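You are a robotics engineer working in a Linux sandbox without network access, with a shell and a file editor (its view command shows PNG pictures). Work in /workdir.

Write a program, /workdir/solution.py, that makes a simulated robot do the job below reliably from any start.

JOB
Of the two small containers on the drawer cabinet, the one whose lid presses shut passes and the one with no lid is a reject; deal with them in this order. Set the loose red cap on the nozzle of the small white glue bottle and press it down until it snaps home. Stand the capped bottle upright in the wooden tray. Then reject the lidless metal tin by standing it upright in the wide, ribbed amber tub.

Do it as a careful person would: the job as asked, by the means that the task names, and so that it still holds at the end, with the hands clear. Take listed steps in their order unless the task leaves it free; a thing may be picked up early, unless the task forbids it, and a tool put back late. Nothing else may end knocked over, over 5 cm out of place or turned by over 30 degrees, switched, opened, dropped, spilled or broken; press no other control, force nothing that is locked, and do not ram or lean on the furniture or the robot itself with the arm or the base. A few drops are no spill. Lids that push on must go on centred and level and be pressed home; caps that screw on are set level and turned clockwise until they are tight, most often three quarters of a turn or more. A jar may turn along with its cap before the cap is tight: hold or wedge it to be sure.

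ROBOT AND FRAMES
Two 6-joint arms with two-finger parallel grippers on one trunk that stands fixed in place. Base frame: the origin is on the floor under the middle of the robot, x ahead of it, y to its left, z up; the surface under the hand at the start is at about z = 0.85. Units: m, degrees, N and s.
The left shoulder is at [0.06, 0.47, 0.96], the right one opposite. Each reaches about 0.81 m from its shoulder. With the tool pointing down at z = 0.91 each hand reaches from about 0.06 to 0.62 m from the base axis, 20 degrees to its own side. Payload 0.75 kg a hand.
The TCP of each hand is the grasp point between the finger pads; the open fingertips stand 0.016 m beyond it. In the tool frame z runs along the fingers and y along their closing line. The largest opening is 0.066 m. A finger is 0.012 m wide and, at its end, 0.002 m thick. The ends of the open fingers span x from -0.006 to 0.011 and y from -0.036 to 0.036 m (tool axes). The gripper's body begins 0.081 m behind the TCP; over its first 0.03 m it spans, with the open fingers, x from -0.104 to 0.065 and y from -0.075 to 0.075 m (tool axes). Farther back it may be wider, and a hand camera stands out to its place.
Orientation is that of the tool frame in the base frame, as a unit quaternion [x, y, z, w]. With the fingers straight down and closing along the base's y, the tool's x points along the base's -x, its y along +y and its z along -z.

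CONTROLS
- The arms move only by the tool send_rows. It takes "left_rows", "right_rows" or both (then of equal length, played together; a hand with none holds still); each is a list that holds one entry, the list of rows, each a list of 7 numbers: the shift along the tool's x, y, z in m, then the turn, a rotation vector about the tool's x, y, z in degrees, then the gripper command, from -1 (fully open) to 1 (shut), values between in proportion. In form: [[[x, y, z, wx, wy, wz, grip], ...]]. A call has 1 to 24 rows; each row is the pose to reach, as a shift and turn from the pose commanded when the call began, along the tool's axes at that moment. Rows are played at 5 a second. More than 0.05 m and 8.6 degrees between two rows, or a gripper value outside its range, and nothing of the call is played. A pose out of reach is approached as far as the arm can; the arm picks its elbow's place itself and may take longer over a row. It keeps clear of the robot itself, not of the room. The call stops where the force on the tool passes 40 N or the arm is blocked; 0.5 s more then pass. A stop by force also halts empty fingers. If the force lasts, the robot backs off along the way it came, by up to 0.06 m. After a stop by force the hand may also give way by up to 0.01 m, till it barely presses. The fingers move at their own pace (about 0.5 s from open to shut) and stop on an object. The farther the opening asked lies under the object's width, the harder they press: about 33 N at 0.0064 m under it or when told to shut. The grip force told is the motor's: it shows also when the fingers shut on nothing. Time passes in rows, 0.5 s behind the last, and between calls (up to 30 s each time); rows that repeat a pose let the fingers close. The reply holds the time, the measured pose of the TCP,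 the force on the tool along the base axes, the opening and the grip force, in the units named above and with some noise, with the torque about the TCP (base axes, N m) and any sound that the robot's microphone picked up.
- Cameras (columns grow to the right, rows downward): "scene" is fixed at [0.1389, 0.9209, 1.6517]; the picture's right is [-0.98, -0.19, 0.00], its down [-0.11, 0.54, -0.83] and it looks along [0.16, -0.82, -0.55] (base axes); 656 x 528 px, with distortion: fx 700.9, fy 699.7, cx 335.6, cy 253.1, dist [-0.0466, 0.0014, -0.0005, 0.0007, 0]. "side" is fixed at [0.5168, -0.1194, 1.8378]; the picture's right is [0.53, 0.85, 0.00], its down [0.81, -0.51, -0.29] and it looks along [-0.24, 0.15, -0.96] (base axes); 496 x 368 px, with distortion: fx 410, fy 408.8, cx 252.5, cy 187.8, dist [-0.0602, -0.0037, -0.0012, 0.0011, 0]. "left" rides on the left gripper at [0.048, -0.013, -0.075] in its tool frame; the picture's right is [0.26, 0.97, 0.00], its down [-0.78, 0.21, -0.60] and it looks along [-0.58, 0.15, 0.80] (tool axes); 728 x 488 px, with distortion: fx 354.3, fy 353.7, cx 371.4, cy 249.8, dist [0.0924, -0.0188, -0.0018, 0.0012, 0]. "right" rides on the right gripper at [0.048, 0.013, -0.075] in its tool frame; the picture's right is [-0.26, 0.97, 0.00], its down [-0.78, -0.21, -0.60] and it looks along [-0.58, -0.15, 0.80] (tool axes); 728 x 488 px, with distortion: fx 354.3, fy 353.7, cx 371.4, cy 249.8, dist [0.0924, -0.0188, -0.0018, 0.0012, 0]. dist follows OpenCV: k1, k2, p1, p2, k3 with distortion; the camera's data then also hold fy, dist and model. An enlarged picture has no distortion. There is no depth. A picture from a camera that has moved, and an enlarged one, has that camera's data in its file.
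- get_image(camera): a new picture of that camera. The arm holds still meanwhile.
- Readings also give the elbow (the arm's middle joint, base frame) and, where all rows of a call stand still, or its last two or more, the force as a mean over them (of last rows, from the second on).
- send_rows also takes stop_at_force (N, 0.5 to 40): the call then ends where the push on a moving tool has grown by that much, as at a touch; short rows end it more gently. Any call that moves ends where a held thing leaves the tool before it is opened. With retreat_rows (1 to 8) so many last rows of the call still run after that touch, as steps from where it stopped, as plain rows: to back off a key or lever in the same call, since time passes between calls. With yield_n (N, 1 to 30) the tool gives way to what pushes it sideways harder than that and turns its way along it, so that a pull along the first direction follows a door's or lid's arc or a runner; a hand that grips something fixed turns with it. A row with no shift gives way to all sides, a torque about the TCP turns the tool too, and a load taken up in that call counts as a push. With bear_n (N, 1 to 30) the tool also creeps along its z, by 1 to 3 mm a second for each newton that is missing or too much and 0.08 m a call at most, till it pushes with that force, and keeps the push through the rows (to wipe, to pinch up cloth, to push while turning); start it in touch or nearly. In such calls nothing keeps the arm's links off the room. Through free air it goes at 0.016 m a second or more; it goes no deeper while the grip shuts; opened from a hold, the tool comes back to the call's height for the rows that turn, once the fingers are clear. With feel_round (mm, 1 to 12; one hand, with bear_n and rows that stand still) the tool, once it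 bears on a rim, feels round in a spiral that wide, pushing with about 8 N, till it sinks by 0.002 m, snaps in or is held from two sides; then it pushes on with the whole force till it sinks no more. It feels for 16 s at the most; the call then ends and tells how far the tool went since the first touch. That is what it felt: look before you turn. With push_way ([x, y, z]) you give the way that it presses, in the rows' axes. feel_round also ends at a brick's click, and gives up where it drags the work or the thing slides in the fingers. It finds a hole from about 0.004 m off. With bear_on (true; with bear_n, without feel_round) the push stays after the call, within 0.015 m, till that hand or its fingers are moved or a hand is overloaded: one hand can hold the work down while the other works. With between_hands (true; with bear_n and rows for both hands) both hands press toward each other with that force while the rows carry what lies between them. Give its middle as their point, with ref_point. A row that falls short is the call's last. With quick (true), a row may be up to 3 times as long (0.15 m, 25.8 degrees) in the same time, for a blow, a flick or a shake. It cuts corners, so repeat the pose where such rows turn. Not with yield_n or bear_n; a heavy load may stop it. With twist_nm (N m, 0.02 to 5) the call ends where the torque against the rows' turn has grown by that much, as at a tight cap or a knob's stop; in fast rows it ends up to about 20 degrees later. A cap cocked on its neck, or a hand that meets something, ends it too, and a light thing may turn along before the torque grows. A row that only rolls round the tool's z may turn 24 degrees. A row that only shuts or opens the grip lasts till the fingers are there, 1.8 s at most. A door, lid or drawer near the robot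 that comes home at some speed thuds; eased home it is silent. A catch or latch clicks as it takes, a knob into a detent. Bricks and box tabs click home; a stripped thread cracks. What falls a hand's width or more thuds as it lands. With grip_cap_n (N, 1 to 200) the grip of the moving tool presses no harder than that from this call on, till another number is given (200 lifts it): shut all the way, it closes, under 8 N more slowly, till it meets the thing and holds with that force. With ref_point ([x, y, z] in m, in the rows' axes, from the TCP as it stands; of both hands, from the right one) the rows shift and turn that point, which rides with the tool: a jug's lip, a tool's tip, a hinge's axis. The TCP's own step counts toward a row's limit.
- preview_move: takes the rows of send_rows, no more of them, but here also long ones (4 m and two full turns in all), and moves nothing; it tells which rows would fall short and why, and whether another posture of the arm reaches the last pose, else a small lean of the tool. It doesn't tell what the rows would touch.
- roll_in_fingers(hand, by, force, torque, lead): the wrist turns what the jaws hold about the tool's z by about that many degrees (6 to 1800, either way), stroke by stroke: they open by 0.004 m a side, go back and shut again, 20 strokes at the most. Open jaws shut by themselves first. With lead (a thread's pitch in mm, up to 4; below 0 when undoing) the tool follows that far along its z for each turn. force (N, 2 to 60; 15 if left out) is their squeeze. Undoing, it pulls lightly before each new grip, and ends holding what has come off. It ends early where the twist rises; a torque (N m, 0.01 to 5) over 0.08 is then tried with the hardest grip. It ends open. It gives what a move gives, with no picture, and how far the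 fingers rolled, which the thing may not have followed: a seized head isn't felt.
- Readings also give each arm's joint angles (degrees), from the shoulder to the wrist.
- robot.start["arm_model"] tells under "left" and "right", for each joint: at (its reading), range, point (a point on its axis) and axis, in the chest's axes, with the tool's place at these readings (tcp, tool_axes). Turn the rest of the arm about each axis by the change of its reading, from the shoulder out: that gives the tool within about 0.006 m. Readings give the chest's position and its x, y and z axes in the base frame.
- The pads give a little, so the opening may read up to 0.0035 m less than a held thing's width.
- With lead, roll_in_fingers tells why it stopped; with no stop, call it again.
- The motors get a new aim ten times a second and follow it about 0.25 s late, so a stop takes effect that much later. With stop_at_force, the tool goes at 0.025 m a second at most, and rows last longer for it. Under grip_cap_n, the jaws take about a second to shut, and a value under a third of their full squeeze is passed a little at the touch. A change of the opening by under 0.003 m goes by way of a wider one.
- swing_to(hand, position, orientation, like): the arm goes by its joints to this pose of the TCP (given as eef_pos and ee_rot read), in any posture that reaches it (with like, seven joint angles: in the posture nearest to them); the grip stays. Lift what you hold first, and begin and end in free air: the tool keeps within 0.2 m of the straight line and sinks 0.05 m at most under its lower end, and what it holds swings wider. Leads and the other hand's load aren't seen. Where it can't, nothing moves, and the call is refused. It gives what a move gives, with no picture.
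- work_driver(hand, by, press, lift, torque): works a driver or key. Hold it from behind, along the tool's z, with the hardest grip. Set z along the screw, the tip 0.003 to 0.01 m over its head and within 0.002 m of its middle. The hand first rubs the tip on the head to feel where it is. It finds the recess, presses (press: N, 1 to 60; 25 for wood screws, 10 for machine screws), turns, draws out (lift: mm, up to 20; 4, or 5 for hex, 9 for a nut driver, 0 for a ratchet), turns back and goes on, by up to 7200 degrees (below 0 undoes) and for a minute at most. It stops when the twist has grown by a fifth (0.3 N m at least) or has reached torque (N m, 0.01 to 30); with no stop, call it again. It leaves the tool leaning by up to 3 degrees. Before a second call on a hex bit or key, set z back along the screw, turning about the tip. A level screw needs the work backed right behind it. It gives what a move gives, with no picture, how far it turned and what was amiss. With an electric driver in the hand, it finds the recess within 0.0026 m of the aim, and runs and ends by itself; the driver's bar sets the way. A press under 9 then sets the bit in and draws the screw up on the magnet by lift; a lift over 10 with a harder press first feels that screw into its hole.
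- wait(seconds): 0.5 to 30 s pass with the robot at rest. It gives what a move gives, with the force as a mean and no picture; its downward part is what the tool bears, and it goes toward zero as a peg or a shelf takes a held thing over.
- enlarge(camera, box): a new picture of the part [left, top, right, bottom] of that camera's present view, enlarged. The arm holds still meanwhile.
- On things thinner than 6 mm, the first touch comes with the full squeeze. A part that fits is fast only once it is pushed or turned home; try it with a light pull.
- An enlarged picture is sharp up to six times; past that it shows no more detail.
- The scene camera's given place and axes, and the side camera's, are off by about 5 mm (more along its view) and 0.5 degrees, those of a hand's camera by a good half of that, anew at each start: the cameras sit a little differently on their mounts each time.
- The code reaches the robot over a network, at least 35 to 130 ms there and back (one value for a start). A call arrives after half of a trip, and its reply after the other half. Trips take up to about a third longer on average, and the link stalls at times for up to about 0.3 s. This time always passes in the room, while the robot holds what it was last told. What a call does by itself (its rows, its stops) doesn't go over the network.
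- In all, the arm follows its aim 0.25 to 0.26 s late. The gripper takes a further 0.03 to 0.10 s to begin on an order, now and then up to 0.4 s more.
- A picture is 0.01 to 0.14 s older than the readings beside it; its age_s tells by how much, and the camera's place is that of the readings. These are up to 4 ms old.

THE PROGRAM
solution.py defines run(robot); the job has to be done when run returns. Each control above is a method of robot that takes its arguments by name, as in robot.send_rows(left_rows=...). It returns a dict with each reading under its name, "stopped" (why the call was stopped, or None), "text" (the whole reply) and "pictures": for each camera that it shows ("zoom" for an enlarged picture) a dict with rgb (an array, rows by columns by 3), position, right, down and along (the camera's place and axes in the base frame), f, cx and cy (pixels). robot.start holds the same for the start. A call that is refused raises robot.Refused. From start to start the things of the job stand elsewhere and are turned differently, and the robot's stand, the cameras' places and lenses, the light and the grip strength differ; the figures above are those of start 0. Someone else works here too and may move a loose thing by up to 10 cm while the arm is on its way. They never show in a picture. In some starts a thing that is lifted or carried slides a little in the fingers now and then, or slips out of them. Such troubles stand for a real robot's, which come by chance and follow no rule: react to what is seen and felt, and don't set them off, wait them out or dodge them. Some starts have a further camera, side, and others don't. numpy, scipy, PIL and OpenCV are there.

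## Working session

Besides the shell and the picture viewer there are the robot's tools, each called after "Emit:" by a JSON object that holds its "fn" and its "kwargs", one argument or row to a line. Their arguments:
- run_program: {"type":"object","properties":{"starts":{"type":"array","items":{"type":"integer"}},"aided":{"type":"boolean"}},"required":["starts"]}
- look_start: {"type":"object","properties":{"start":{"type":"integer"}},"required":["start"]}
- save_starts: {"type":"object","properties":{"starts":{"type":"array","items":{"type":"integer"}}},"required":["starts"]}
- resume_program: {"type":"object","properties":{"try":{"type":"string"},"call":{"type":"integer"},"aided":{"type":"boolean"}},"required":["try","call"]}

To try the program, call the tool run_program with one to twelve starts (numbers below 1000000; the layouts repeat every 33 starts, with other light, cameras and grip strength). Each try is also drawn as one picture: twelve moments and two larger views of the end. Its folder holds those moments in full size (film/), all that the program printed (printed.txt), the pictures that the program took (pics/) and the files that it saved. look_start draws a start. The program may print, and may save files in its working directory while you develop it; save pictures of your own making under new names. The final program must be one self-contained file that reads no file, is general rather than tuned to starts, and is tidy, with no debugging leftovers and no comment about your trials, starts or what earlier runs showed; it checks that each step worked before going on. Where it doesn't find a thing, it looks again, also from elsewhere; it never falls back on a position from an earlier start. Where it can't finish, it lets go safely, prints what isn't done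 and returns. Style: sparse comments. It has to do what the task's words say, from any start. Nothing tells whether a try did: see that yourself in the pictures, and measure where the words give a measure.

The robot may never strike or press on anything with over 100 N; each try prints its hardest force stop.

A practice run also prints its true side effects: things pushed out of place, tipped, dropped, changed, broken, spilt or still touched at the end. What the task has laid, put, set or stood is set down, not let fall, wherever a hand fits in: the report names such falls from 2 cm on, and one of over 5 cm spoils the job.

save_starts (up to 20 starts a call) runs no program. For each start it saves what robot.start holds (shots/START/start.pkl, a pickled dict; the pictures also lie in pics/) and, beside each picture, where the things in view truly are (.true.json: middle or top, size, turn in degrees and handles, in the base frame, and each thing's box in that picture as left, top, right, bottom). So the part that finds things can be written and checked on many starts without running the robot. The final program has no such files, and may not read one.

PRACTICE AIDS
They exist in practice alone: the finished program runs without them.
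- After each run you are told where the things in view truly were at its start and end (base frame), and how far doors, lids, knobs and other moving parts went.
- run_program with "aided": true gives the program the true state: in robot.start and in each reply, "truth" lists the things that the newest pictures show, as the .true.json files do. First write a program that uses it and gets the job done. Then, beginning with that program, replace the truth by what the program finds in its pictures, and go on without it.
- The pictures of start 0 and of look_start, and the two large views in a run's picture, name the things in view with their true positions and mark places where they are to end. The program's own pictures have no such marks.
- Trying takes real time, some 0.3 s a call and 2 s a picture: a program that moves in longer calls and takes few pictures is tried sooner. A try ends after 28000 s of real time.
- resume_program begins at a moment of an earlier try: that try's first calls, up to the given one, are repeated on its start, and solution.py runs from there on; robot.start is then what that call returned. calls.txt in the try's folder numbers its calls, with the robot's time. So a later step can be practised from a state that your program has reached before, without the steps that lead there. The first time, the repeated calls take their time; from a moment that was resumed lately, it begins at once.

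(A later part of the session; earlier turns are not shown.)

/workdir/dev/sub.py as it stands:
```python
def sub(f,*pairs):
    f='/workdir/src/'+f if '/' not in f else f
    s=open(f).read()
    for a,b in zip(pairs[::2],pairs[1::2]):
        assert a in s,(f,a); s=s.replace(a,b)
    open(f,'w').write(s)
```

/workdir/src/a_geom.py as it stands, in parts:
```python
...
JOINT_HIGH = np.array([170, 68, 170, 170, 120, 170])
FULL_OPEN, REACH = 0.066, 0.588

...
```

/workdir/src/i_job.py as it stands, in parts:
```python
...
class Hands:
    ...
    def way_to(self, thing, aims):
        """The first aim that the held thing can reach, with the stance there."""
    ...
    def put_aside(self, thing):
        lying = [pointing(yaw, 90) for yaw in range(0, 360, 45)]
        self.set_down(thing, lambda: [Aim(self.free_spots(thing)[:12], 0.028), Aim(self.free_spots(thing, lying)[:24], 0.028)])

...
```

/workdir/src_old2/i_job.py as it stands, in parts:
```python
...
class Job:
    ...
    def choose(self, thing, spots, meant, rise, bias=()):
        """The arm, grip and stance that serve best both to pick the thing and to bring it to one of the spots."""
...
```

```bash
cd /workdir && cat src/g_rig.py src/h_plan.py
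```

```text
# ---------------------------------------------------------------- looking

class Rig:
    """The robot with its cameras, and all that is known about the things."""

    def __init__(self, robot):
        self.robot, self.filter, self.heard, self.bench = robot, Filter(), "", BENCH
        slots = iter(SLOTS)
        self.arms = {hand: Arm(self, hand, next(slots)) for hand in SIDE}
        self.things = [Thing(next(slots), shape) for shape in (TUB, TRAY, TIN, BOTTLE, CAP)]
        self.tub, self.tray, self.tin, self.bottle, self.cap = self.things
        for arm in self.arms.values():
            arm.read(robot.start)
            self.filter.reset(arm.slot, Arm.ERROR)
        pictures = robot.start["pictures"]
        self.cameras = {name: Camera(next(slots), name, pictures[name], self.arms.get(name))
                        for name in ("scene", "side", "left", "right") if name in pictures}
        for camera in self.cameras.values():
            self.filter.reset(camera.slot, freedom(0.004, 0.3) if camera.arm else freedom(0.007, 0.5))

    def call(self, control, **arguments):
        reply = getattr(self.robot, control)(**arguments)
        self.heard += reply.get("heard") or ""
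        if not reply.get("pictures"):
            for arm in self.arms.values():
                arm.read(reply)
        return reply

    def view(self, camera, things=()):
        """A new picture, enlarged round the things if any, placed as well as is known and with the robot masked."""
        if things:
            camera.lens.pose = camera.pose
            box = camera.lens.box_round(np.vstack([self.surroundings(camera, thing) for thing in things]))
            picture = self.call("enlarge", camera=camera.name, box=box)["pictures"]["zoom"]
        else:
            picture = self.call("get_image", camera=camera.name)["pictures"][camera.name]
        view = View(picture, camera.lens.wood)
        if camera.arm:
            joints = inverse(camera.name, view.pose * camera.told.inv(), camera.arm.joints)
            if joints is not None and np.abs(joints - camera.arm.joints).max() < 1:
                camera.arm.moved_to(joints)
        return self.masked(view, camera)

    def surroundings(self, camera, thing):
        margin = 0.003 + 2 * self.blur(camera, thing)
        hull = thing.pose(thing.shape.hull())
        return np.vstack([hull + margin * way for way in np.vstack([camera.pose.R.T[:2], -camera.pose.R.T[:2]])])

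    def masked(self, view, camera):
        view.pose, view.open = camera.pose, view.frame
        for arm in self.arms.values():
            parts = arm.tool(hand_parts(arm.hand, arm.opening))
            for part in parts[:2] if arm is camera.arm else parts:
                view.hide(part, 0.0005 + min(1.5 * self.blur(camera, arm), 0.003))
            if arm is not camera.arm:
                for centre, radius in zip(*arm_balls(arm.hand, arm.joints + arm.offsets)):
                    view.hide(centre + block(*[(-0.55 * radius, 0.55 * radius)] * 3), 0)
        return view

    def calibrate(self, camera, view):
        """Place a hand's camera by how it sees its own open fingers."""
        fit = find_fingers(view, camera.arm.tool, camera.arm.opening)
        camera.calibrated = fit.support > 0.93
        if camera.calibrated:
            camera.local = fit.pose.inv() * view.pose
            self.filter.reset(camera.slot, freedom(0.0004, 0.2))

    def other(self, arm):
        return self.arms["left" if arm.hand == "right" else "right"]

    def known(self):
        return [thing for thing in self.things if thing.local]

    def others(self, thing):
        return [(t.shape, t.pose) for t in self.known() if t is not thing]

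    def relation(self, camera, thing):
        return thing.motion(thing.middle) - camera.motion(thing.middle)

    def blur(self, camera, thing):
        """How far across the camera's view the thing may be from where it is expected."""
        across = camera.pose.R[:, :2].T
        return np.sqrt(np.linalg.eigvalsh(self.filter.doubt(across @ self.relation(camera, thing)[:3])).max())

    def in_sight(self, view, camera, thing, share=0.22):
        held = thing.arm and thing.arm is camera.arm
        return outline(view, thing.shape, thing.pose, self.others(thing))[3] > (0.5 if held else 1) * share

    def would_see(self, camera, thing, share=0.22):
        return self.in_sight(self.masked(camera.lens, camera), camera, thing, share)

    def learn(self, H, miss, noise):
        step = self.filter.update(H, miss, noise)
        for body in [*self.arms.values(), *self.cameras.values(), *self.known()]:
            body.correct(step[body.slot])

    def absorb(self, view, camera, thing, fit):
        self.learn(self.relation(camera, thing), *measurement(view, thing, fit))
        self.masked(view, camera)

    def slack(self, camera, thing):
        """The covariance of what may have slipped unnoticed between the camera and the thing."""
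        slack = Filter()
        slack.loosen(thing.slot, thing.play)
        for arm in {camera.arm, thing.arm} - {None} if camera.arm is not thing.arm else ():
            slack.loosen(arm.slot, Arm.ERROR / 2)
        return slack.spread

    def surprise(self, view, camera, thing, fit, slack=0):
        miss, noise = measurement(view, thing, fit)
        H = self.relation(camera, thing)
        spread = H @ (self.filter.spread + slack * self.slack(camera, thing)) @ H.T + noise
        return np.sqrt(miss @ np.linalg.solve(spread, miss))

    def confirm(self, view, camera, thing):
        """Fit the thing near where it is expected; says whether it is there."""
        shape, pose, others = thing.shape, thing.pose, self.others(thing)
        off = self.blur(camera, thing)
        doubt = 4 * self.filter.doubt(self.relation(camera, thing)) + freedom(0.002, 1.5)
        fit = refine(view, shape, pose, doubt, min(2 * off + 0.001, 0.3 * shape.radius + 0.001), others)
        fit.colour = colour_scores(view, shape, likeness(view, shape), fit.pose.p[None], fit.pose.R, 0.1)[0]
        surprise = lambda fit, slack=0: self.surprise(view, camera, thing, fit, slack) if fit.support else np.inf
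        judge = lambda fit: fit.merit * (1 - 0.4 * ramp(surprise(fit), 2, 7))
        sure = fit.support > 0.78 and surprise(fit) < 3
        if not sure:
            found = search(view, shape, thing.middle, 3 * off + 0.004 + 0.3 * shape.radius, [pose.R], doubt, others,
                           view.pose.R[:, :2].T, judge)
            fit = max(fit, found, key=judge)
        self.trace(view, camera, thing, fit)
        if not sure and (fit.support < 0.45 or fit.colour < 0.12):
            return False
        if fit.support < 0.62 + 0.18 * ramp(surprise(fit), 2.5, 6):
            return surprise(fit) < 4
        for slack in (0.002, 0.02, 0.1, 0.3, 1, 3):
            if surprise(fit, slack) < (2.5 if slack < 3 else 4):
                self.filter.spread += slack * self.slack(camera, thing)
                self.absorb(view, camera, thing, fit)
                return True
        return False

    def trace(self, *a):
        pass

    def note(self, *a):
        pass

    def look(self, camera, things=()):
        """Confirm these things in an enlarged picture, or all in a whole one; says for each in sight if it is there."""
        view = self.view(camera, things)
        return {thing: self.confirm(view, camera, thing) for thing in things or self.known()
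                if self.in_sight(view, camera, thing)}

    def on_bench(self, points):
        """How far points lie within the edges of the cabinet's top."""
        return (BENCH_HALF - np.abs(points - self.bench)[..., :2]).min(-1)

    def off_neighbour(self, points):
        """How far points are from the space over the next table, where tall things stand."""
        corner = self.bench + [0.08 - BENCH_HALF[0], BENCH_HALF[1] + 0.1, 0.2]
        return np.linalg.norm(np.maximum((points - corner) * [-1, -1, 1], 0), axis=-1)

    def floor(self, thing, point):
        """The height of what the thing would rest on at this point."""
        for box in (self.tub, self.tray):
            if box.local and thing not in (self.tub, self.tray) and box.shape.margin(box.pose.inv()(point)) > 0:
                return TABLE + box.shape.floor
        return TABLE

    def put(self, thing, pose, sigma):
        """Take the thing as resting in the pose nearest to this one, give or take sigma metres."""
        middle, shape = pose(thing.pivot), thing.shape
        lying = angle(pose.axis, UP) > 45
        axis = unit(pose.axis * [1, 1, 0]) if lying else UP
        middle[2] = self.floor(thing, middle) + (shape.radius if lying else shape.height / 2)
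        thing.local, thing.arm = Pose(middle - axis * shape.height / 2, align(pose.axis, axis) @ pose.R), None
        self.filter.reset(thing.slot, freedom([sigma, sigma, 0.0003], [0.1, 0.1, 10]))

    def take(self, thing, arm):
        """From now on the thing rides with the arm."""
        relative = np.kron(np.eye(2), arm.tool.R.T) @ (thing.motion(thing.middle) - arm.motion(thing.middle))
        self.filter.redefine(thing.slot, relative)
        self.filter.loosen(thing.slot, freedom([0.0007, 0.002, 0.0007], [3, 0.7, 3]))
        thing.local, thing.arm = arm.tool.inv() * thing.pose, arm
        if thing.shape is CAP:
            H = np.zeros((2, STATE))
            H[0, thing.slot][1], H[1, thing.slot][3:] = 1, np.cross(thing.local.axis, [0, 1, 0])
            self.learn(H, -np.array([thing.local(thing.pivot)[1], thing.local.axis[1]]), np.diag([0.0004, 0.008]) ** 2)

    def lose(self, thing):
        if thing.local:
            thing.fallen |= bool(thing.arm)
            thing.last, thing.local, thing.arm = thing.middle, None, None

    def seek(self, view, camera, thing, middle, spread, lying=False):
        """Search the bench top round this point for the thing, standing or lying."""
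        shape = thing.shape
        low = np.maximum(middle[:2] - spread, self.bench[:2] - BENCH_HALF - 0.01)
        high = np.minimum(middle[:2] + spread, self.bench[:2] + BENCH_HALF + 0.01)
        if lying:
            attitudes = [pointing(yaw, 90) for yaw in range(0, 180 if shape in (CAP, TIN) else 360, 15)]
        else:
            attitudes = [rot_z(a) for a in np.radians(np.arange(-90, 90, 15))] if shape is TRAY else [np.eye(3)]
        doubt = freedom([0.02, 0.02, 0.012], [3, 3, 10]) if camera.arm else freedom([0.02, 0.02, 0.004], [0.3, 0.3, 10])
        middle = np.r_[(low + high) / 2, TABLE + (shape.radius if lying else shape.height / 2)]
        fit = search(view, shape, middle, np.maximum((high - low) / 2, 0.01), attitudes, doubt, self.others(thing))
        self.trace(view, camera, thing, fit)
        return fit

    def adopt(self, view, camera, thing, fit):
        self.put(thing, fit.pose, 0.05)
        self.absorb(view, camera, thing, fit)


# ---------------------------------------------------------------- planning

class Grip:
    """A way to hold a thing: a point of it lies at pad (tool x, z), and the tool leans by tilt from its axis."""

    def __init__(self, point, pad, tilt, width, opening, cost, squeeze=200):
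        R = pointing(0, tilt)
        self.held = Pose(np.array(point) - R @ [pad[0], 0, pad[1]], R).inv()
        self.width, self.opening, self.cost, self.squeeze = width, opening, cost, squeeze


def pinch(side, tilt):
    """A grip on the tin's wall, with the part of the fingers that lies below the rim centred on it."""
    back, front = np.tan(np.radians(abs(tilt) + 17)), 0.0104 * np.cos(np.radians(tilt))
    depth = min(0.02, (0.034 - front) / back)
    bulge = (depth * back + front) ** 2 / (8 * TIN.radius)
    corner = (np.copysign(0.5, tilt) * (depth * back - front), side * (0.0313 - bulge / 2), TIN.height - depth)
    return Grip(corner, (0.0026 + np.copysign(0.0052, tilt), 0.016), tilt, bulge + 0.001, 0.026,
                0.0001 * abs(tilt) + 0.001 * max(abs(tilt) - 42, 0))


def grips(thing):
    shape = thing.shape
    if thing.upright:
        tilts = range(0 if shape is TIN else 10, 56, 5)
    else:
        tilts = [s * t for s in (-1, 1) for t in ((45, 50, 55) if shape is TIN else range(45, 131, 10))]
    if shape is TIN:
        return [pinch(side, tilt) for side in (-1, 1) for tilt in tilts]
    cost = lambda tilt: 0.00015 * abs(abs(tilt) - (15 if thing.upright else 60))
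    if shape is BOTTLE:
        return [Grip((0, 0, 0.0745), (0.0026, 0.011), tilt, 0.0135, 0.03, cost(tilt), 20) for tilt in tilts]
    if shape is CAP and not thing.upright:
        beyond = lambda a: (0.0045 - 0.0052 * abs(np.cos(a))) / abs(np.sin(a))
        return [Grip((0, 0, 0.015), (0.0026, 0.016 - beyond(np.radians(tilt))), tilt, 0.012, 0.022, cost(tilt)) for tilt in tilts]
    return [Grip((0, 0, shape.height - 0.008), (0.0026, 0.009), tilt, 0.012, 0.03, cost(tilt)) for tilt in tilts]


class Aim:
    """Where a thing is to go: (cost, pose) spots, reached from rise above. It may lean so many degrees there,
    and the fingers may come close to the things meant."""

    def __init__(self, spots, rise=0.04, lean=0, meant=()):
        self.spots, self.rise, self.lean, self.meant = spots, rise, lean, list(meant)


def bearing(hand, point):
    way = point - shoulder(hand)
    return np.degrees(np.arctan2(way[1], way[0]))


def way_out(tool):
    return unit(UP - tool.axis)


def awkwardness(hand, tool):
    """How poorly the arm takes this pose, in metres of clearance that avoiding it is worth."""
    joints = inverse(hand, tool)
    if joints is None:
        return 1.0
    spare = np.minimum(joints - JOINT_LOW, JOINT_HIGH - joints).min()
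    return (2 * max(stretch(hand, tool) - REACH + 0.012, 0) + 0.002 * max(16 - joints[4], 0) + 0.004 * max(10 - spare, 0)
            + 0.00004 * abs(joints[3]) + 0.00002 * abs(joints[5]) + 0.0002 * max(abs(joints[5]) - 80, 0))


def watching(hand, point, tilt, distance, swing=0):
    """The tool pose from which the hand's camera sees the point just ahead of the fingertips."""
    R = pointing(bearing(hand, point) + swing, tilt)
    eye = np.array([0.048, 0.013 * SIDE[hand], -0.075])
    return Pose(point - R @ (eye + distance * unit(np.array([-0.42, -0.12 * SIDE[hand], 0.9]))), R)


def parked(hand):
    return Pose([0.15, -0.24 * SIDE[hand], 1.1], pointing(30 * SIDE[hand], 15))


class Planner:
    ROOM = 0.022

    def __init__(self, rig):
        self.rig = rig

    def load(self, arm):
        return [t for t in self.rig.known() if t.arm is arm]

    def clearance(self, arm, tool, opening, meant=(), load=()):
        """Least distance from the hand, its arm and its load to anything; fingers and load may touch what is meant."""
        joints = inverse(arm.hand, tool)
        if joints is None or (joints < JOINT_LOW).any() or (joints > JOINT_HIGH).any():
            return -1.0
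        fingers, body = map(tool, hand_points(arm.hand, round(opening, 3)))
        near = np.vstack([fingers] + [(tool * thing.local)(thing.shape.hull()) for thing in load])
        centres, radii = arm_balls(arm.hand, joints)
        gaps = [body[:, 2].min() - TABLE, (centres[:, 2] - radii)[5:].min() - TABLE,
                (near[:, 2].min() - TABLE) * (4 if meant else 1),
                self.rig.off_neighbour(np.vstack([body, near])).min(), (self.rig.off_neighbour(centres) - radii).min()]
        for thing in self.rig.known():
            if thing.arm is not arm:
                inside = thing.pose.inv()
                gaps.append(thing.shape.distance(inside(body)).min())
                gaps.append((thing.shape.distance(inside(centres)) - radii).min())
                if thing not in meant:
                    gaps.append(thing.shape.distance(inside(near)).min())
        return min(gaps)

    def apart(self, arm, tool):
        """Least distance from the hand to the other arm."""
        other = self.rig.other(arm)
        balls, sizes = arm_balls(other.hand, other.joints)
        balls = np.vstack([balls, other.tool([[0, 0, -0.01], [0, 0, -0.05], [-0.02, 0, -0.11]])])
        points = tool(np.vstack(hand_points(arm.hand, round(arm.opening, 3)))[::4])
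        return (np.linalg.norm(points[:, None] - balls, axis=2) - np.r_[sizes, 0.04, 0.06, 0.1]).min() - 0.015

    def best(self, options, room, least):
        """Of (cost, poses) options with the least clearance or more, the best one's worth and first pose."""
        best = (-np.inf, None)
        for cost, poses in sorted(options, key=lambda option: option[0]):
            if self.ROOM - cost <= best[0]:
                break
            gap = self.ROOM
            for tool in poses:
                gap = min(gap, room(tool))
                if gap < least or gap - cost <= best[0]:
                    break
            else:
                best = (gap - cost, poses[0])
        return best

    def stance(self, arm, thing, held, opening, aim, spare=0.0):
        """The worth and tool pose of the best way to have the thing, held thus, at the aim."""
        options, hand = [], arm.hand
        for extra, spot in aim.spots:
            for a in np.radians(np.arange(0, 360, 10)):
                tool = spot * Pose((0, 0, 0), rot_z(a)) * held.inv()
                excess = stretch(hand, tool) - REACH + 1.5 * spare
                if tool.axis[2] > 0.05 or excess > 0.003 + 0.003 * aim.lean:
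                    continue
                if aim.lean and excess > 0:
                    tool = within_reach(hand, tool, tool.p)
                cost = extra + awkwardness(hand, tool) + 0.3 * max(excess, 0)
                if cost < 0.09:
                    raised = within_reach(hand, tool.shifted(aim.rise * UP), spot.p + aim.rise * UP)
                    cost = max(cost, extra + awkwardness(hand, raised) - 0.024) + 0.0006 * angle(tool.axis, raised.axis)
                    options.append((cost, [tool, tool.shifted(0.04 * way_out(tool)), raised]))
        return self.best(options, lambda tool: self.clearance(arm, tool, opening, [thing] + aim.meant), 0.001 + spare)

    def choose(self, thing, aim):
        """The arm, grip and stance that serve best both to pick the thing and to bring it to the aim, or None."""
        best = (-np.inf, None)
        for grip in sorted(grips(thing), key=lambda grip: grip.cost):
            for arm in self.rig.arms.values():
                if self.ROOM - grip.cost > best[0]:
                    worth, tool = self.stance(arm, thing, grip.held, grip.opening, Aim([(0, thing.pose)]), 0.003)
                    if worth - grip.cost > best[0]:
                        there = self.stance(arm, thing, grip.held, grip.width + 0.018, aim, 0.004)[0]
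                        worth = 0.75 * min(worth, there) + 0.25 * max(worth, there) - grip.cost
                        best = max(best, (worth, (arm, grip, tool)), key=lambda option: option[0])
        self.rig.note("choose", thing.shape.name, best[0], *(best[1] and (best[1][0].hand, angle(best[1][1].held.axis, -UP), inverse(best[1][0].hand, best[1][2])) or ()))
        return best[1]

    def lookout(self, arm, point, distances=(0.26, 0.32), tilts=(0, 15, 30), ignored=()):
        """A clear pose from which the hand's camera sees the point, or None."""
        things = [(t.shape, t.pose) for t in self.rig.known() if t not in ignored]
        options = []
        for distance in distances:
            for tilt in tilts:
                for swing in (0, -30, 30, -60, 60):
                    tool = watching(arm.hand, point, tilt, distance, swing)
                    covered = hidden(point[None], (tool * self.rig.cameras[arm.hand].local).p, things)[0]
                    options.append((awkwardness(arm.hand, tool) + 0.05 * (distance - distances[0]) + 0.015 * covered
                                    + 0.0001 * abs(tilt - tilts[0]), [tool]))
        room = lambda tool: min(self.clearance(arm, tool, arm.opening) - 0.015, self.apart(arm, tool))
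        worth, tool = self.best(options, room, 0.003)
        return tool if worth > 0 else None

    def leg(self, arm, start, goal):
        foot = next((thing.local.p for thing in self.load(arm)), np.zeros(3))
        return [within_reach(arm.hand, tool, tool(foot)) for tool in straight(start, goal)]

    def route(self, arm, goal):
        """Legs of a clear way to the goal: straight if it can be, else over the things."""
        start, load = arm.tool, self.load(arm)
        room = lambda tool: min(self.clearance(arm, tool, arm.opening, (), load), self.apart(arm, tool))
        ends = [(end.p, room(end)) for end in (start, within_reach(arm.hand, goal, goal.p))]
        best = (-np.inf, None)
        for neutral in (False, True):
            for height in (0, 0.96, 0.99, 1.02, 1.05, 1.075, 1.1, 1.13):
                a, b = (end.shifted(max(height - end.p[2], 0) * UP) for end in (start, goal))
                between = (a.p + b.p) / 2
                stops = [start, a] + [Pose(between, pointing(bearing(arm.hand, between), 10))] * neutral + [b, goal]
                legs = [self.leg(arm, p, q) for p, q in zip(stops, stops[1:]) if p.gap(q)[0] > 1e-6 or p.gap(q)[1] > 1e-3]
                poses = [start] + [tool for leg in legs for tool in leg]
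                joints = [inverse(arm.hand, tool) for tool in poses]
                if any(q is None for q in joints) or np.abs(np.diff(joints, axis=0)).max(initial=0) > 25:
                    continue
                spare = min(room(tool) - min(self.ROOM, *(gap - 0.002 + 0.15 * np.linalg.norm(tool.p - p) for p, gap in ends))
                            for tool in poses)
                if spare >= 0:
                    return legs
                best = max(best, (spare, legs), key=lambda option: option[0])
        if best[0] < -0.014:
            raise Trouble("there is no clear way")
        return best[1]

    def travel(self, arm, goal):
        for leg in self.route(arm, goal):
            arm.follow(leg, 0.014 if self.load(arm) else 0.02)

    def make_way(self, arm):
        """Park the other hand, unless it holds something."""
        other = self.rig.other(arm)
        if not self.load(other) and other.tool.gap(parked(other.hand))[0] > 0.04:
            self.travel(other, parked(other.hand))

    def slide(self, arm, goal, pace=0.008, learn=True):
        arm.follow(self.leg(arm, arm.tool, goal), pace, learn)

    def settle(self, arm, goal, within):
        for _ in range(5):
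            if np.linalg.norm((goal.p - arm.tool.p) * [1, 1, 0.6]) < within and arm.tool.gap(goal)[1] < 0.7:
                break
            self.slide(arm, goal, 0.006)
```

```bash
cd /workdir && cat src/i_job.py
```

```text
# ---------------------------------------------------------------- finding things

class Lookout:
    def __init__(self, rig, plan):
        self.rig, self.plan = rig, plan

    def survey(self):
        rig = self.rig
        views = {camera: View(rig.robot.start["pictures"][name]) for name, camera in rig.cameras.items()}
        for camera, view in views.items():
            if camera.arm:
                rig.calibrate(camera, view)
                camera.arm.anchor()
            rig.masked(view, camera)
        scene = rig.cameras["scene"]
        rig.bench = find_bench(views[scene])
        for thing in rig.things:
            fit = rig.seek(views[scene], scene, thing, rig.bench, BENCH_HALF)
            if fit.merit > 0.3:
                rig.adopt(views[scene], scene, thing, fit)
        for camera, view in views.items():
            for thing in rig.known():
                if camera is not scene and rig.in_sight(view, camera, thing):
                    rig.confirm(view, camera, thing)
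        for camera in views:
            for tilt in (15, 0, 30):
                if camera.arm and not camera.calibrated:
                    self.plan.travel(camera.arm, Pose([0.33, -0.2 * SIDE[camera.name], 1.1], pointing(0, tilt)))
                    view = rig.view(camera)
                    view.open = view.frame
                    rig.calibrate(camera, view)

    def viewpoints(self, point, roam):
        """The cameras as they stand, then the empty hands taken to places from which they see more."""
        rig, plan = self.rig, self.plan
        yield from rig.cameras.values()
        places = [point, *(rig.bench + block((-0.17, 0.02), (0.19, 0, -0.19), (0,)))]
        for place in places if roam else ():
            for arm in sorted(rig.arms.values(), key=lambda arm: np.linalg.norm(shoulder(arm.hand) - place)):
                if not plan.load(arm):
                    plan.make_way(arm)
                    tool = plan.lookout(arm, np.r_[place[:2], TABLE], (0.36, 0.42))
                    if tool:
                        plan.travel(arm, tool)
                        yield rig.cameras[arm.hand]
                        yield rig.cameras["scene"]
                        break

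    def spot(self, view, camera, thing, middle, spread, lying):
        """Search this picture for the thing, and take what an enlarged one bears out."""
        rig = self.rig
        fit = rig.seek(view, camera, thing, middle, spread, lying)
        if fit.merit > 0.3:
            rig.put(thing, fit.pose, 0.01)
            closer = rig.view(camera, [thing])
            fit = rig.seek(closer, camera, thing, fit.pose(thing.pivot), 0.02, lying)
            if fit.support > 0.6 and fit.merit > 0.4:
                rig.adopt(closer, camera, thing, fit)
                return True
            thing.local = None
        return False

    def locate(self, thing, roam=True):
        """Search for a thing that is not where it was; says whether it is found."""
        rig = self.rig
        rig.lose(thing)
        areas = [(rig.bench, BENCH_HALF)] if thing.last is None else [(thing.last, 0.13), (rig.bench, BENCH_HALF)]
        for count, camera in enumerate(self.viewpoints(areas[0][0], roam)):
            view = rig.view(camera)
            may_lie = thing not in (rig.tub, rig.tray) and (thing.fallen or count >= len(rig.cameras))
            for area in areas if roam else areas[:1]:
                if any(self.spot(view, camera, thing, *area, lying) for lying in (False, True)[:1 + may_lie]):
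                    return True
        return False

    def verify(self, thing, first=None):
        """Whether a camera shows the thing where it is expected; None if none has it in sight."""
        rig, verdict = self.rig, None
        for camera in sorted(rig.cameras.values(), key=lambda camera: camera is not first):
            if rig.would_see(camera, thing):
                if rig.look(camera, [thing]).get(thing):
                    return True
                verdict = False
        return verdict

    def expect(self, thing, first=None):
        if self.verify(thing, first) is False:
            if not thing.arm:
                self.rig.lose(thing)
            raise Trouble(f"the {thing.shape.name} is not where it was")

    def keep_track(self, camera):
        """Look over everything in sight, and find again what has been moved."""
        rig = self.rig
        for thing, there in rig.look(camera).items():
            if not there and not thing.arm and not self.verify(thing, camera):
                old, plain = thing.pose, any(rig.would_see(c, thing, 0.7) for c in rig.cameras.values())
                if not self.locate(thing, roam=False):
                    if plain:
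                        raise Trouble(f"the {thing.shape.name} is not where it was")
                    rig.put(thing, old, 0.02)


# ---------------------------------------------------------------- handling things

class Hands:
    def __init__(self, rig, plan, eyes):
        self.rig, self.plan, self.eyes = rig, plan, eyes

    def inside(self, thing, box, drop=0.0):
        step = 0.035 if box.shape is TRAY else 0.01
        offsets = [p for p in block(*[np.arange(-3, 4) * step] * 2, (0,)) if box.shape.margin(p) > thing.shape.radius + 0.012]
        spots = [(0.002 * np.linalg.norm(p) / step, Pose(box.pose(p + (box.shape.floor + drop) * UP))) for p in offsets]
        return Aim(spots, 0.028 + box.shape.height - box.shape.floor - drop, 12)

    def free_spots(self, thing, attitudes=(np.eye(3),)):
        """Clear places on the bench, the roomiest and nearest first."""
        rig, shape, spots = self.rig, thing.shape, []
        for R in attitudes:
            for x, y, z in rig.bench + block(np.arange(-0.21, 0.03, 0.03), np.arange(-0.24, 0.25, 0.03), (0,)):
                middle = np.array([x, y, z + (shape.height / 2 if R[2, 2] > 0.7 else shape.radius)])
                spot = Pose(middle - R @ thing.pivot, R)
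                hull = spot(shape.hull())
                room = min(other.distance(pose.inv()(hull)).min() for other, pose in rig.others(thing))
                if room > 0.012 and rig.on_bench(hull).min() > 0.025:
                    spots.append((0.02 * np.linalg.norm(middle - thing.middle) + 0.25 * max(0.06 - room, 0), spot))
        return sorted(spots, key=lambda spot: spot[0])

    def pick(self, thing, arm, grip, stance):
        rig, plan, eyes, camera = self.rig, self.plan, self.eyes, self.rig.cameras[arm.hand]
        planned = thing.pose

        def goal(back):
            tool = stance.turned(align(planned.axis, thing.pose.axis), planned.p).shifted(thing.pose.p - planned.p)
            return tool.shifted(back * way_out(tool))

        plan.make_way(arm)
        if abs(arm.opening - FULL_OPEN) > 0.003:
            arm.set_opening(FULL_OPEN)
        for back in (0.13, 0.06):
            plan.travel(arm, goal(back))
            eyes.keep_track(camera)
            eyes.expect(thing, camera)
            if np.linalg.norm(thing.pose.p - planned.p) > 0.025:
                raise Trouble(f"the {thing.shape.name} has been moved")
        arm.set_opening(grip.opening)
        for back, within in ((0.025, 0.003), (0, 0.001)):
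            if plan.clearance(arm, goal(0), grip.opening, [thing]) < 0:
                raise Trouble(f"there is no room at the {thing.shape.name}")
            for _ in range(4):
                plan.settle(arm, goal(back), within)
                eyes.expect(thing, camera)
                if arm.tool.gap(goal(back))[0] < 1.8 * within:
                    break
        arm.set_opening(0, grip_cap_n=grip.squeeze)
        rig.note("grip", arm.opening, grip.width, arm.squeeze)
        if not max(grip.width - 0.005, 0.0009) < arm.opening < grip.width + 0.004:
            raise Trouble(f"the grip on the {thing.shape.name} has failed")
        rig.take(thing, arm)
        plan.slide(arm, arm.tool.shifted(0.02 * UP), 0.006, learn=False)
        eyes.expect(thing, camera)

    def way_to(self, thing, aims):
        """The first aim that the held thing can reach, with the stance there."""
        for aim in aims:
            worth, stance = self.plan.stance(thing.arm, thing, thing.local, thing.arm.opening + 0.016, aim)
            self.rig.note("way_to", worth)
            if stance:
                return aim, stance
        return None, None

    def holding(self, thing, stance, pose):
        """The tool pose, headed like the stance, that has the held thing's foot and axis as in this pose."""
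        now = stance * thing.local
        return stance.turned(align(now.axis, pose.axis), now.p).shifted(pose.p - now.p)

    def set_down(self, thing, aims, box=None):
        """Set the held thing down at the first aim that it can reach; aims is called anew as things move."""
        plan, eyes, arm = self.plan, self.eyes, thing.arm
        camera = self.rig.cameras[arm.hand]
        plan.make_way(arm)
        for turn_ in range(5):
            aim, stance = self.way_to(thing, aims())
            if not stance:
                raise Trouble(f"there is no way to set the {thing.shape.name} down")
            spot = stance * thing.local
            goal = lambda height: self.holding(thing, stance, spot.shifted(height * UP))
            if turn_ and np.linalg.norm((thing.pose.p - spot.p)[:2]) < 0.012 and arm.tool.gap(stance)[1] < 30:
                break
            plan.travel(arm, goal(aim.rise))
            eyes.expect(thing, camera)
            eyes.keep_track(camera)
            if box:
                eyes.expect(box, camera)
        for height in (aim.rise - 0.008, 0.012):
            plan.slide(arm, goal(height))
            eyes.expect(thing, camera)
        self.touch_down(thing, goal)

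    def touch_down(self, thing, goal):
        """Lower the thing till the arm is held up by it or the hand has no more room, and let go."""
        arm, rig = thing.arm, self.rig
        try:
            for depth in (0.002, 0.005, 0.009, 0.013, 0.018, 0.024, 0.03):
                if depth > 0.002 and self.plan.clearance(arm, goal(-depth), arm.opening, [thing]) < -0.001:
                    break
                self.plan.slide(arm, goal(-depth), 0.005, learn=False)
                rig.note("down", depth, (arm.tool.p - goal(0).p) * 1e3, arm.force)
                if depth > 0.002 and arm.tool.p[2] - goal(-depth).p[2] > 0.002:
                    break
        except Stopped:
            if arm.tool.p[2] - goal(0).p[2] > 0.003:
                raise
        self.release(thing)

    def release(self, thing):
        arm, pose = thing.arm, thing.pose
        arm.set_opening(arm.opening + 0.016, grip_cap_n=200)
        self.rig.put(thing, pose, 0.008)
        self.plan.slide(arm, arm.tool.shifted(0.05 * way_out(arm.tool)), learn=False)

    def put_aside(self, thing):
        lying = [pointing(yaw, 90) for yaw in range(0, 360, 45)]
        self.set_down(thing, lambda: [Aim(self.free_spots(thing)[:12], 0.028), Aim(self.free_spots(thing, lying)[:24], 0.028)])

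    def shift(self, thing, serves):
        """Move a thing to a clear place on the bench from which the job can go on."""
        plan, here = self.plan, thing.local
        for attitudes in [[np.eye(3)]] + [[pointing(yaw, 90)] for yaw in range(0, 360, 45) if not thing.upright]:
            spots = self.free_spots(thing, attitudes)
            for _, spot in spots[:3] + spots[3:30:9]:
                aims = lambda: [Aim([(0, spot)], 0.028)]
                choice = plan.choose(thing, aims()[0])
                thing.local = spot
                good = choice and serves()
                thing.local = here
                if good:
                    self.pick(thing, *choice)
                    self.set_down(thing, aims)
                    return True
        return False


# ---------------------------------------------------------------- the job

class Job:
    def __init__(self, robot):
        self.rig = Rig(robot)
        self.plan = Planner(self.rig)
        self.eyes = Lookout(self.rig, self.plan)
        self.hands = Hands(self.rig, self.plan, self.eyes)

    def seat(self):
        """Where the cap's mouth is in the bottle's frame."""
        return self.rig.bottle.pose.inv()(self.rig.cap.pose.p)

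    def nozzle(self):
        return Aim([(0, Pose(self.rig.bottle.pose([0, 0, SEAT])))], 0.05, meant=[self.rig.bottle])

    def watch_capping(self, arm):
        rig, own, seen = self.rig, self.rig.cameras[arm.hand], False
        self.eyes.expect(rig.cap, own)
        for camera in rig.cameras.values():
            if camera.name != "side" and rig.would_see(camera, rig.bottle):
                seen |= rig.look(camera, [rig.bottle] + [rig.cap] * (camera is not own)).get(rig.bottle, False)
        rig.note("seat", self.seat() * 1e3, angle(rig.cap.pose.axis, UP))
        if not seen:
            self.eyes.expect(rig.bottle, own)

    def fetch_cap(self):
        rig, hands = self.rig, self.hands
        choose = lambda: self.plan.choose(rig.cap, self.nozzle())
        if not rig.bottle.upright:
            if not hands.shift(rig.bottle, lambda: rig.bottle.upright):
                raise Trouble("there is no way to stand the bottle up")
        elif choice := choose():
            hands.pick(rig.cap, *choice)
        elif not hands.shift(rig.cap, choose) and not hands.shift(rig.bottle, choose):
            raise Trouble("there is no way to bring the cap to the nozzle")

    def cap_bottle(self):
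        rig, plan, eyes, hands = self.rig, self.plan, self.eyes, self.hands
        cap, bottle = rig.cap, rig.bottle
        if not cap.arm:
            return self.fetch_cap()
        arm, helper, aimed = cap.arm, rig.other(cap.arm), bottle.pose.p
        stance = bottle.upright and hands.way_to(cap, [self.nozzle()])[1]
        if not stance:
            return hands.put_aside(cap)
        goal = lambda height: hands.holding(cap, stance, Pose(bottle.pose([0, 0, height])))

        def steady():
            if np.linalg.norm(bottle.pose.p - aimed) > 0.025 or not bottle.upright:
                raise Trouble("the bottle has been moved")

        plan.make_way(arm)
        plan.travel(arm, goal(BOTTLE.height + 0.035))
        eyes.keep_track(rig.cameras[arm.hand])
        steady()
        tool = plan.lookout(helper, bottle.pose([0, 0, 0.075]), tilts=(35, 20, 45), ignored=[bottle, cap])
        if tool:
            plan.travel(helper, tool)
            eyes.keep_track(rig.cameras[helper.hand])
        self.watch_capping(arm)
        for _ in range(5):
            steady()
            plan.settle(arm, goal(BOTTLE.height + 0.007), 0.0018)
            self.watch_capping(arm)
            if np.linalg.norm(self.seat()[:2]) < 0.003 and angle(cap.pose.axis, UP) < 1.8:
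                break
        for _ in range(3):
            steady()
            if self.thread(arm):
                break
            self.watch_capping(arm)
        else:
            raise Trouble("the cap does not go over the nozzle")
        rig.heard = ""
        try:
            self.press(arm, goal)
        finally:
            if "snap" in rig.heard:
                self.join(arm)
        self.pull(arm)

    def thread(self, arm):
        """Centre the cap just over the nozzle's tip and lower it; says whether it has passed the tip."""
        cap, bottle, hover = self.rig.cap, self.rig.bottle, BOTTLE.height + 0.005
        for _ in range(12):
            if np.linalg.norm(self.seat()[:2]) < 0.0007 and abs(self.seat()[2] - hover) < 0.003:
                break
            arm.nudge(cap.pose.p, bottle.pose(hover * UP) - cap.pose.p)
            self.rig.note("nudge", self.seat() * 1e3, angle(cap.pose.axis, UP))
        arm.nudge(cap.pose.p, (BOTTLE.height - 0.008 - self.seat()[2]) * UP, learn=False)
        self.rig.note("thread", self.seat() * 1e3, angle(cap.pose.axis, UP))
        if self.seat()[2] < BOTTLE.height - 0.004:
            return True
        arm.nudge(cap.pose.p, (hover + 0.002 - self.seat()[2]) * UP)
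        return False

    def press(self, arm, goal):
        """Lower the cap to its seat, then bear on it harder and harder till it snaps."""
        rig = self.rig
        for height in (SEAT + 0.006, SEAT - 0.002):
            self.plan.slide(arm, goal(height), 0.004, learn=False)
            rig.note("press", height, self.seat() * 1e3, arm.force, rig.heard)
            if "snap" in rig.heard or self.seat()[2] > height + 0.005:
                return
        for force in (3, 6, 10, 15):
            arm.follow([goal(min(self.seat()[2], SEAT) - 0.002)], 0.004, push=-force * UP)
            rig.note("press", force, self.seat() * 1e3, arm.force, rig.heard)
            if "snap" in rig.heard or abs(self.seat()[2] - SEAT + 0.001) > 0.005 or np.linalg.norm(self.seat()[:2]) > 0.003:
                return

    def hang(self, arm):
        """Take the bottle as hanging from the held cap."""
        rig = self.rig
        rig.bottle.local, rig.bottle.arm = rig.cap.local * Pose((0, 0, -SEAT)), arm
        rig.filter.reset(rig.bottle.slot, freedom(0.002, 2))

    def join(self, arm):
        rig = self.rig
        self.hang(arm)
        rig.bottle.reshape(CAPPED)
        rig.things.remove(rig.cap)

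    def pull(self, arm):
        """Lift the cap; if it is home the bottle comes along."""
        rig, bottle = self.rig, self.rig.bottle
        self.plan.slide(arm, arm.tool.shifted(0.028 * UP), 0.005, learn=False)
        if bottle.shape is not CAPPED:
            if self.eyes.verify(bottle, rig.cameras[arm.hand]) is not False and self.seat()[2] > SEAT + 0.012:
                raise Trouble("the cap has not snapped home")
            resting = bottle.pose
            self.hang(arm)
            if not self.eyes.verify(bottle, rig.cameras[arm.hand]) or self.seat()[2] > SEAT + 0.006:
                rig.put(bottle, resting, 0.005)
                raise Trouble("the cap has not snapped home")
            self.join(arm)
        self.eyes.expect(bottle, rig.cameras[arm.hand])

    def deliver(self, thing, box):
        hands = self.hands
        aims = lambda: [hands.inside(thing, box, drop) for drop in (0, 0.008, 0.016)]
        choose = lambda: next(filter(None, (self.plan.choose(thing, aim) for aim in aims())), None)
        if thing.arm and hands.way_to(thing, aims()[:1])[1]:
            pass
        elif thing.arm:
            return hands.put_aside(thing)
        elif choice := choose():
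            hands.pick(thing, *choice)
        elif hands.shift(thing, choose):
            return
        else:
            raise Trouble(f"there is no way to bring the {thing.shape.name} to the {box.shape.name}")
        hands.set_down(thing, aims, box)
        self.eyes.expect(thing)

    def stands_in(self, thing, box):
        return (thing.local and box.local and not thing.arm and thing.upright
                and box.shape.margin(box.pose.inv()(thing.pose.p)) > 0.7 * thing.shape.radius)

    def to_do(self):
        rig = self.rig
        steps = [("the cap is not on the bottle", rig.bottle.shape is CAPPED, self.cap_bottle),
                 ("the bottle is not in the tray", self.stands_in(rig.bottle, rig.tray), lambda: self.deliver(rig.bottle, rig.tray)),
                 ("the tin is not in the tub", self.stands_in(rig.tin, rig.tub), lambda: self.deliver(rig.tin, rig.tub))]
        return [(lack, step) for lack, done, step in steps if not done]

    def recover(self):
        """Get the hands clear of whatever they do not hold."""
        rig, plan = self.rig, self.plan
        for arm in rig.arms.values():
            for thing in plan.load(arm):
                if arm.opening < 0.0009 or not self.eyes.verify(thing, rig.cameras[arm.hand]):
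                    rig.lose(thing)
            if not plan.load(arm) and arm.opening < 0.018:
                arm.set_opening(arm.opening + 0.018, grip_cap_n=200)
            if arm.tool.p[2] < 1.0:
                plan.slide(arm, arm.tool.shifted(0.04 * (UP if plan.load(arm) else way_out(arm.tool))), learn=False)

    def withdraw(self):
        for arm in self.rig.arms.values():
            for thing in self.plan.load(arm):
                self.hands.put_aside(thing)
        for arm in self.rig.arms.values():
            self.plan.make_way(arm)

    def advance(self):
        """Take the next step; says whether the job is seen to be done."""
        rig = self.rig
        for thing in rig.things:
            if not thing.local and not self.eyes.locate(thing):
                raise Trouble(f"the {thing.shape.name} is not to be found")
        if self.to_do():
            self.to_do()[0][1]()
            return False
        self.withdraw()
        for thing in rig.things:
            self.eyes.expect(thing)
        return not self.to_do()

    def persist(self, step, tries):
        """Repeat a step till it is done, recovering from troubles, unless one of them keeps coming back."""
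        troubles, troubled = [], False
        for _ in range(tries):
            try:
                if troubled:
                    troubled = False
                    self.recover()
                if step() is not False:
                    return True
            except (Trouble, self.rig.robot.Refused) as trouble:
                print("Trouble:", trouble)
                troubles, troubled = troubles + [str(trouble)], True
                if troubles.count(str(trouble)) > 4:
                    break
        return False

    def do(self):
        self.persist(self.eyes.survey, 3)
        if not self.persist(self.advance, 40):
            self.persist(lambda: (self.recover(), self.withdraw()), 4)
            for lack in [lack for lack, _ in self.to_do()] or ["the result could not be checked"]:
                print("Not done:", lack)


def run(robot):
    Job(robot).do()
```

```bash
cd /workdir; cat dev/wrap.py; cat dev/build.sh dev/stub.sh dev/final.py dev/exp5.py dev/lg.sh dev/tk.py dev/sh.py dev/sub.py dev/t_plan.py
```

```text
"""dev-only: logging wrapper and traces."""
import pickle, time, sys, os, numpy as np, cv2, traceback
np.set_printoptions(precision=1,suppress=True,linewidth=220)
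NAMES={'cap':'nozzle cap','bottle':'labelled thin-glue bottle','tin':'swab tin','tub':'amber glue tub','tray':'wooden tray'}
OUT=[None]; FITS=[]
def say(*a,loud=False):
    print(*a,file=OUT[0],flush=True)
    if loud: sys.__stdout__.write(' '.join(map(str,a))+'\n') if sys.stdout is None else REAL(*a)
REAL=print
class Log:
    def __init__(s,robot): s.r=robot; s.log=[('start',{},robot.start,{})]; s.start=robot.start; s.Refused=robot.Refused; s.truth={}; s.keep(robot.start)
    def keep(s,r):
        for t in r.get('truth',[]):
            if 'centre' in t:
                old=s.truth.get(t['name']); s.truth[t['name']]=t
    def __getattr__(s,n):
        def f(**k):
            try: out=getattr(s.r,n)(**k)
            except s.Refused as e: say('REFUSED',n,e,loud=True); raise
            s.log.append((n,k,out,{})); s.keep(out)
            if out.get('stopped'): say(f'[{len(s.log)-1}] STOPPED',out['stopped'],loud=True)
            if out.get('heard'): say(f'[{len(s.log)-1}] SOUND',out['heard'],loud=True)
            return out
        return f
    def save(s):
        for n,k,o,_ in s.log[1:]:
            for p in (o.get('pictures') or {}).values(): p['jpg']=cv2.imencode('.jpg',p.pop('rgb'),[cv2.IMWRITE_JPEG_QUALITY,97,cv2.IMWRITE_JPEG_SAMPLING_FACTOR,cv2.IMWRITE_JPEG_SAMPLING_FACTOR_444])[1]
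        pickle.dump(s.log,open('log.pkl','wb')); pickle.dump(FITS,open('fits.pkl','wb'))
    def true(s,name): return s.truth.get(NAMES[name])
def install(S):
    os.makedirs('tr',exist_ok=True); FITS.clear(); OUT[0]=open('log.txt','w')
    def trace(rig,view,camera,thing,fit):
        n=len(rig.robot.log)-1
        if fit.pose is None or fit.pull is None: say(f'   [{n}] {camera.name} {thing.shape.name} none'); return
        s=f'   [{n}] {camera.name} f{view.f:.0f} {thing.shape.name} s{fit.support:.2f} c{fit.colour:.2f} v{fit.seen:.2f}'
        if thing.local:
            miss,noise=S.measurement(view,thing,fit); say(s,'miss',miss[:3]*1e3,np.degrees(miss[3:]),f'z{rig.surprise(view,camera,thing,fit):.1f}')
        else: say(s,'at',fit.pose(thing.pivot)*1e3,fit.pose.axis)
        if fit.support>.5: FITS.append(dict(i=n,cam=camera.name,name=thing.shape.name,capped=thing.shape is S.CAPPED,held=bool(thing.arm),pose=(fit.pose.p,fit.pose.R),exp=(thing.pose.p,thing.pose.R) if thing.local else None,vpose=(view.pose.p,view.pose.R),open=cv2.imencode('.png',view.open)[1],others=[(s.name,p.p,p.R) for s,p in rig.others(thing)],f=view.f,sup=fit.support,seen=fit.seen))
        if getattr(view,'_im',None) is None:
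            view._im=view.rgb.copy(); m=view.open<1; view._im[m]=view._im[m]//2+np.array([0,0,70],np.uint8)
        for pose,col in ((thing.pose if thing.local else None,(255,255,0)),(fit.pose,(0,255,0))):
            if pose is not None:
                for u,v in S.outline(view,thing.shape,pose,rig.others(thing))[1]: cv2.circle(view._im,(int(u*16),int(v*16)),16,col,-1,cv2.LINE_AA,4)
        cv2.imwrite(f'tr/{n:03d}_{camera.name}.jpg',view._im[...,::-1])
    S.Rig.trace=trace
    def note(rig,*a):
        say(f'[{len(rig.robot.log)-1}]',*[round(float(x),4) if isinstance(x,(float,np.floating)) else x for x in a])
    S.Rig.note=note
    def errs(rig): return ' '.join(f"{t.shape.name}{(t.middle-rig.robot.true(t.shape.name)['centre'])*1e3}" for t in rig.known() if rig.robot.true(t.shape.name))
    for cls,name in [(c,n) for c in (S.Job,S.Hands,S.Lookout) for n in vars(c) if n in ('survey','locate','pick','set_down','cap_bottle','recover','release','shift','pull')]:
        def deco(fn,name):
            def g(job,*a,**k):
                tag=name+' '+(a[0].shape.name if a and hasattr(a[0],'shape') else '')
                say(f'[{len(job.rig.robot.log)-1}] >> {tag} t={time.process_time():.0f}')
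                r=fn(job,*a,**k); say(f'[{len(job.rig.robot.log)-1}] << {tag}',r,errs(job.rig)); return r
            return g
        setattr(cls,name,deco(getattr(cls,name),name))
def main(S,robot,body=None):
    robot=Log(robot); install(S)
    S.print=lambda *a: say(f'[{len(robot.log)-1}]',*a,loud=True)
    try: (body or S.run)(robot)
    except Exception: say(traceback.format_exc()[-1200:],loud=True)
    finally: robot.save()
cd /workdir; cat src/[a-z]_*.py > dev/sol.py
sh /workdir/dev/build.sh
printf "import sys; sys.path.insert(0,'/workdir/dev')\nimport sol, wrap\ndef run(robot): wrap.main(sol,robot)\n" > /workdir/solution.py
"""build the self-contained solution.py (dev hooks stripped)"""
import glob,re,sys
s=''.join(open(f).read() for f in sorted(glob.glob('/workdir/src/[a-z]_*.py')))
s=re.sub(r'\n    def (trace|note)\(self, \*a\):\n        pass\n','',s)
s=re.sub(r'\n *(self\.)?(rig\.)?(trace|note)\(.*','',s)
compile(s,'solution.py','exec')
open(sys.argv[1] if len(sys.argv)>1 else '/workdir/solution.py','w').write(s)
print(len(s.splitlines()),'lines')
import sol, wrap
def run(robot):
    n=[0]; press=sol.Job.press
    def again(job,arm,goal):
        n[0]+=1
        if n[0]<6: raise sol.Trouble(f'again {n[0]}')
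        press(job,arm,goal); raise ZeroDivisionError
    sol.Job.press=again
    wrap.main(sol,robot)
# lg.sh RUN from to : log lines between call numbers
f=$(ls -d /workdir/runs/$1* | tail -1)/log.txt
awk -v a=$2 -v b=$3 '{ if (match($0,/\[[0-9]+\]/)) n=substr($0,RSTART+1,RLENGTH-2)+0; if (n>=a && n<=b) print }' $f | sed 's/  */ /g' | cut -c1-${4:-135}
"""tk.py RUN name [from to]: truth track of a thing (changes only) with the tool"""
from viz import *; import sys
N={'cap':'nozzle cap','bottle':'labelled thin-glue bottle','tin':'swab tin','tub':'amber glue tub','tray':'wooden tray'}
L=pickle.load(open(sorted(glob.glob(f'/workdir/runs/{sys.argv[1]}*/log.pkl'),key=len)[0],'rb')); a,b=map(int,sys.argv[3:5]) if len(sys.argv)>3 else (0,9999); last={}
for i,(n,k,o,_) in enumerate(L):
    T=tdict(o.get('truth',[])); s=''
    for name in sys.argv[2].split(','):
        t=T.get(N[name])
        if t and (t['centre'],t['tilt'])!=last.get(name): last[name]=(t['centre'],t['tilt']); s+=f" {name} {' '.join(str(round(c*1e3)) for c in t['centre'])} t{t['tilt']}"
    if s and a<=i<=b: print(i,s,end=' |')
print()
import sys,glob,cv2; sys.path.insert(0,'/workdir/dev')
from common import sheet
run=sorted(glob.glob(f'/workdir/runs/{sys.argv[1]}*'))[-1]; out=sys.argv[2]; ids=sys.argv[3:]
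w=int(ids.pop()[1:]) if ids[-1][0]=='w' else 660
ims=[]
for i in ids:
    f=glob.glob(f'{run}/tr/{int(i):03d}_*')[0]; im=cv2.imread(f)[...,::-1].copy(); cv2.putText(im,f.split('/')[-1][:-4],(5,22),0,.8,(0,255,255),2); ims.append(im)
sheet(ims,min(len(ims),max(2,1980//w) if len(ims)>4 else 2),f'/workdir/v/{out}.png',w)
def sub(f,*pairs):
    f='/workdir/src/'+f if '/' not in f else f
    s=open(f).read()
    for a,b in zip(pairs[::2],pairs[1::2]):
        assert a in s,(f,a); s=s.replace(a,b)
    open(f,'w').write(s)
"""t_plan.py REACH starts: plans from true poses"""
from viz import *; import time,sol,sys
sol.REACH=float(sys.argv[1])
class R: pass
def world(s):
    r=R(); r.start=start(s); r.Refused=Exception; job=Job(r); rig=job.rig; T=truth(s)
    for x in rig.things: rig.put(x,tpose(T,x.shape.name),.01)
    rig.bench=find_bench(View(r.start['pictures']['scene']))
    return job,rig
def one(s):
    job,rig=world(s); out=f'{s:2d}'; notes=[]; sol.Rig.note=lambda s,*a: notes.append(a)
    def rep(thing,aim):
        c=job.plan.choose(thing,aim)
        if not c: return ' | NONE'
        arm,grip,tool=c; w,st=job.plan.stance(arm,thing,grip.held,grip.width+.016,aim)
        up=within_reach(arm.hand,st.shifted(aim.rise*UP),(st*grip.held).p+aim.rise*UP)
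        return f' | {notes[-1][2]*1e3:5.1f} {arm.hand[0]} t{notes[-1][4]:.0f} str {stretch(arm.hand,tool):.3f} {stretch(arm.hand,st):.3f} lean {angle((st*grip.held).axis,UP):.0f} {angle((up*grip.held).axis,UP):.0f}'
    out+=rep(rig.cap,job.nozzle()); rig.lose(rig.cap); rig.lose(rig.bottle)
    return out+rep(rig.tin,job.hands.inside(rig.tin,rig.tub))
if __name__=='__main__':
    from multiprocessing import Pool
    for l in Pool(2).imap(one,map(int,sys.argv[2:])): print(l)
```

```bash
cd /workdir && export OMP_NUM_THREADS=1 && python - <<'E'
import sys; sys.path.insert(0,'dev')
from sub import sub
sub('a_geom.py','FULL_OPEN, REACH = 0.066, 0.588','FULL_OPEN, REACH = 0.066, 0.579')
sub('i_job.py','''        for turn_ in range(5):''','''        for count in range(5):''','''if turn_ and np''','''if count and np''',
'''        if thing.arm and hands.way_to(thing, aims()[:1])[1]:
            pass
        elif thing.arm:
            return hands.put_aside(thing)
        elif choice := choose():''','''        if thing.arm:
            if not hands.way_to(thing, aims()[:1])[1]:
                return hands.put_aside(thing)
        elif choice := choose():''')
E
sh dev/stub.sh; cat solution.py
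```

```text
import sys; sys.path.insert(0,'/workdir/dev')
import sol, wrap
def run(robot): wrap.main(sol,robot)
```

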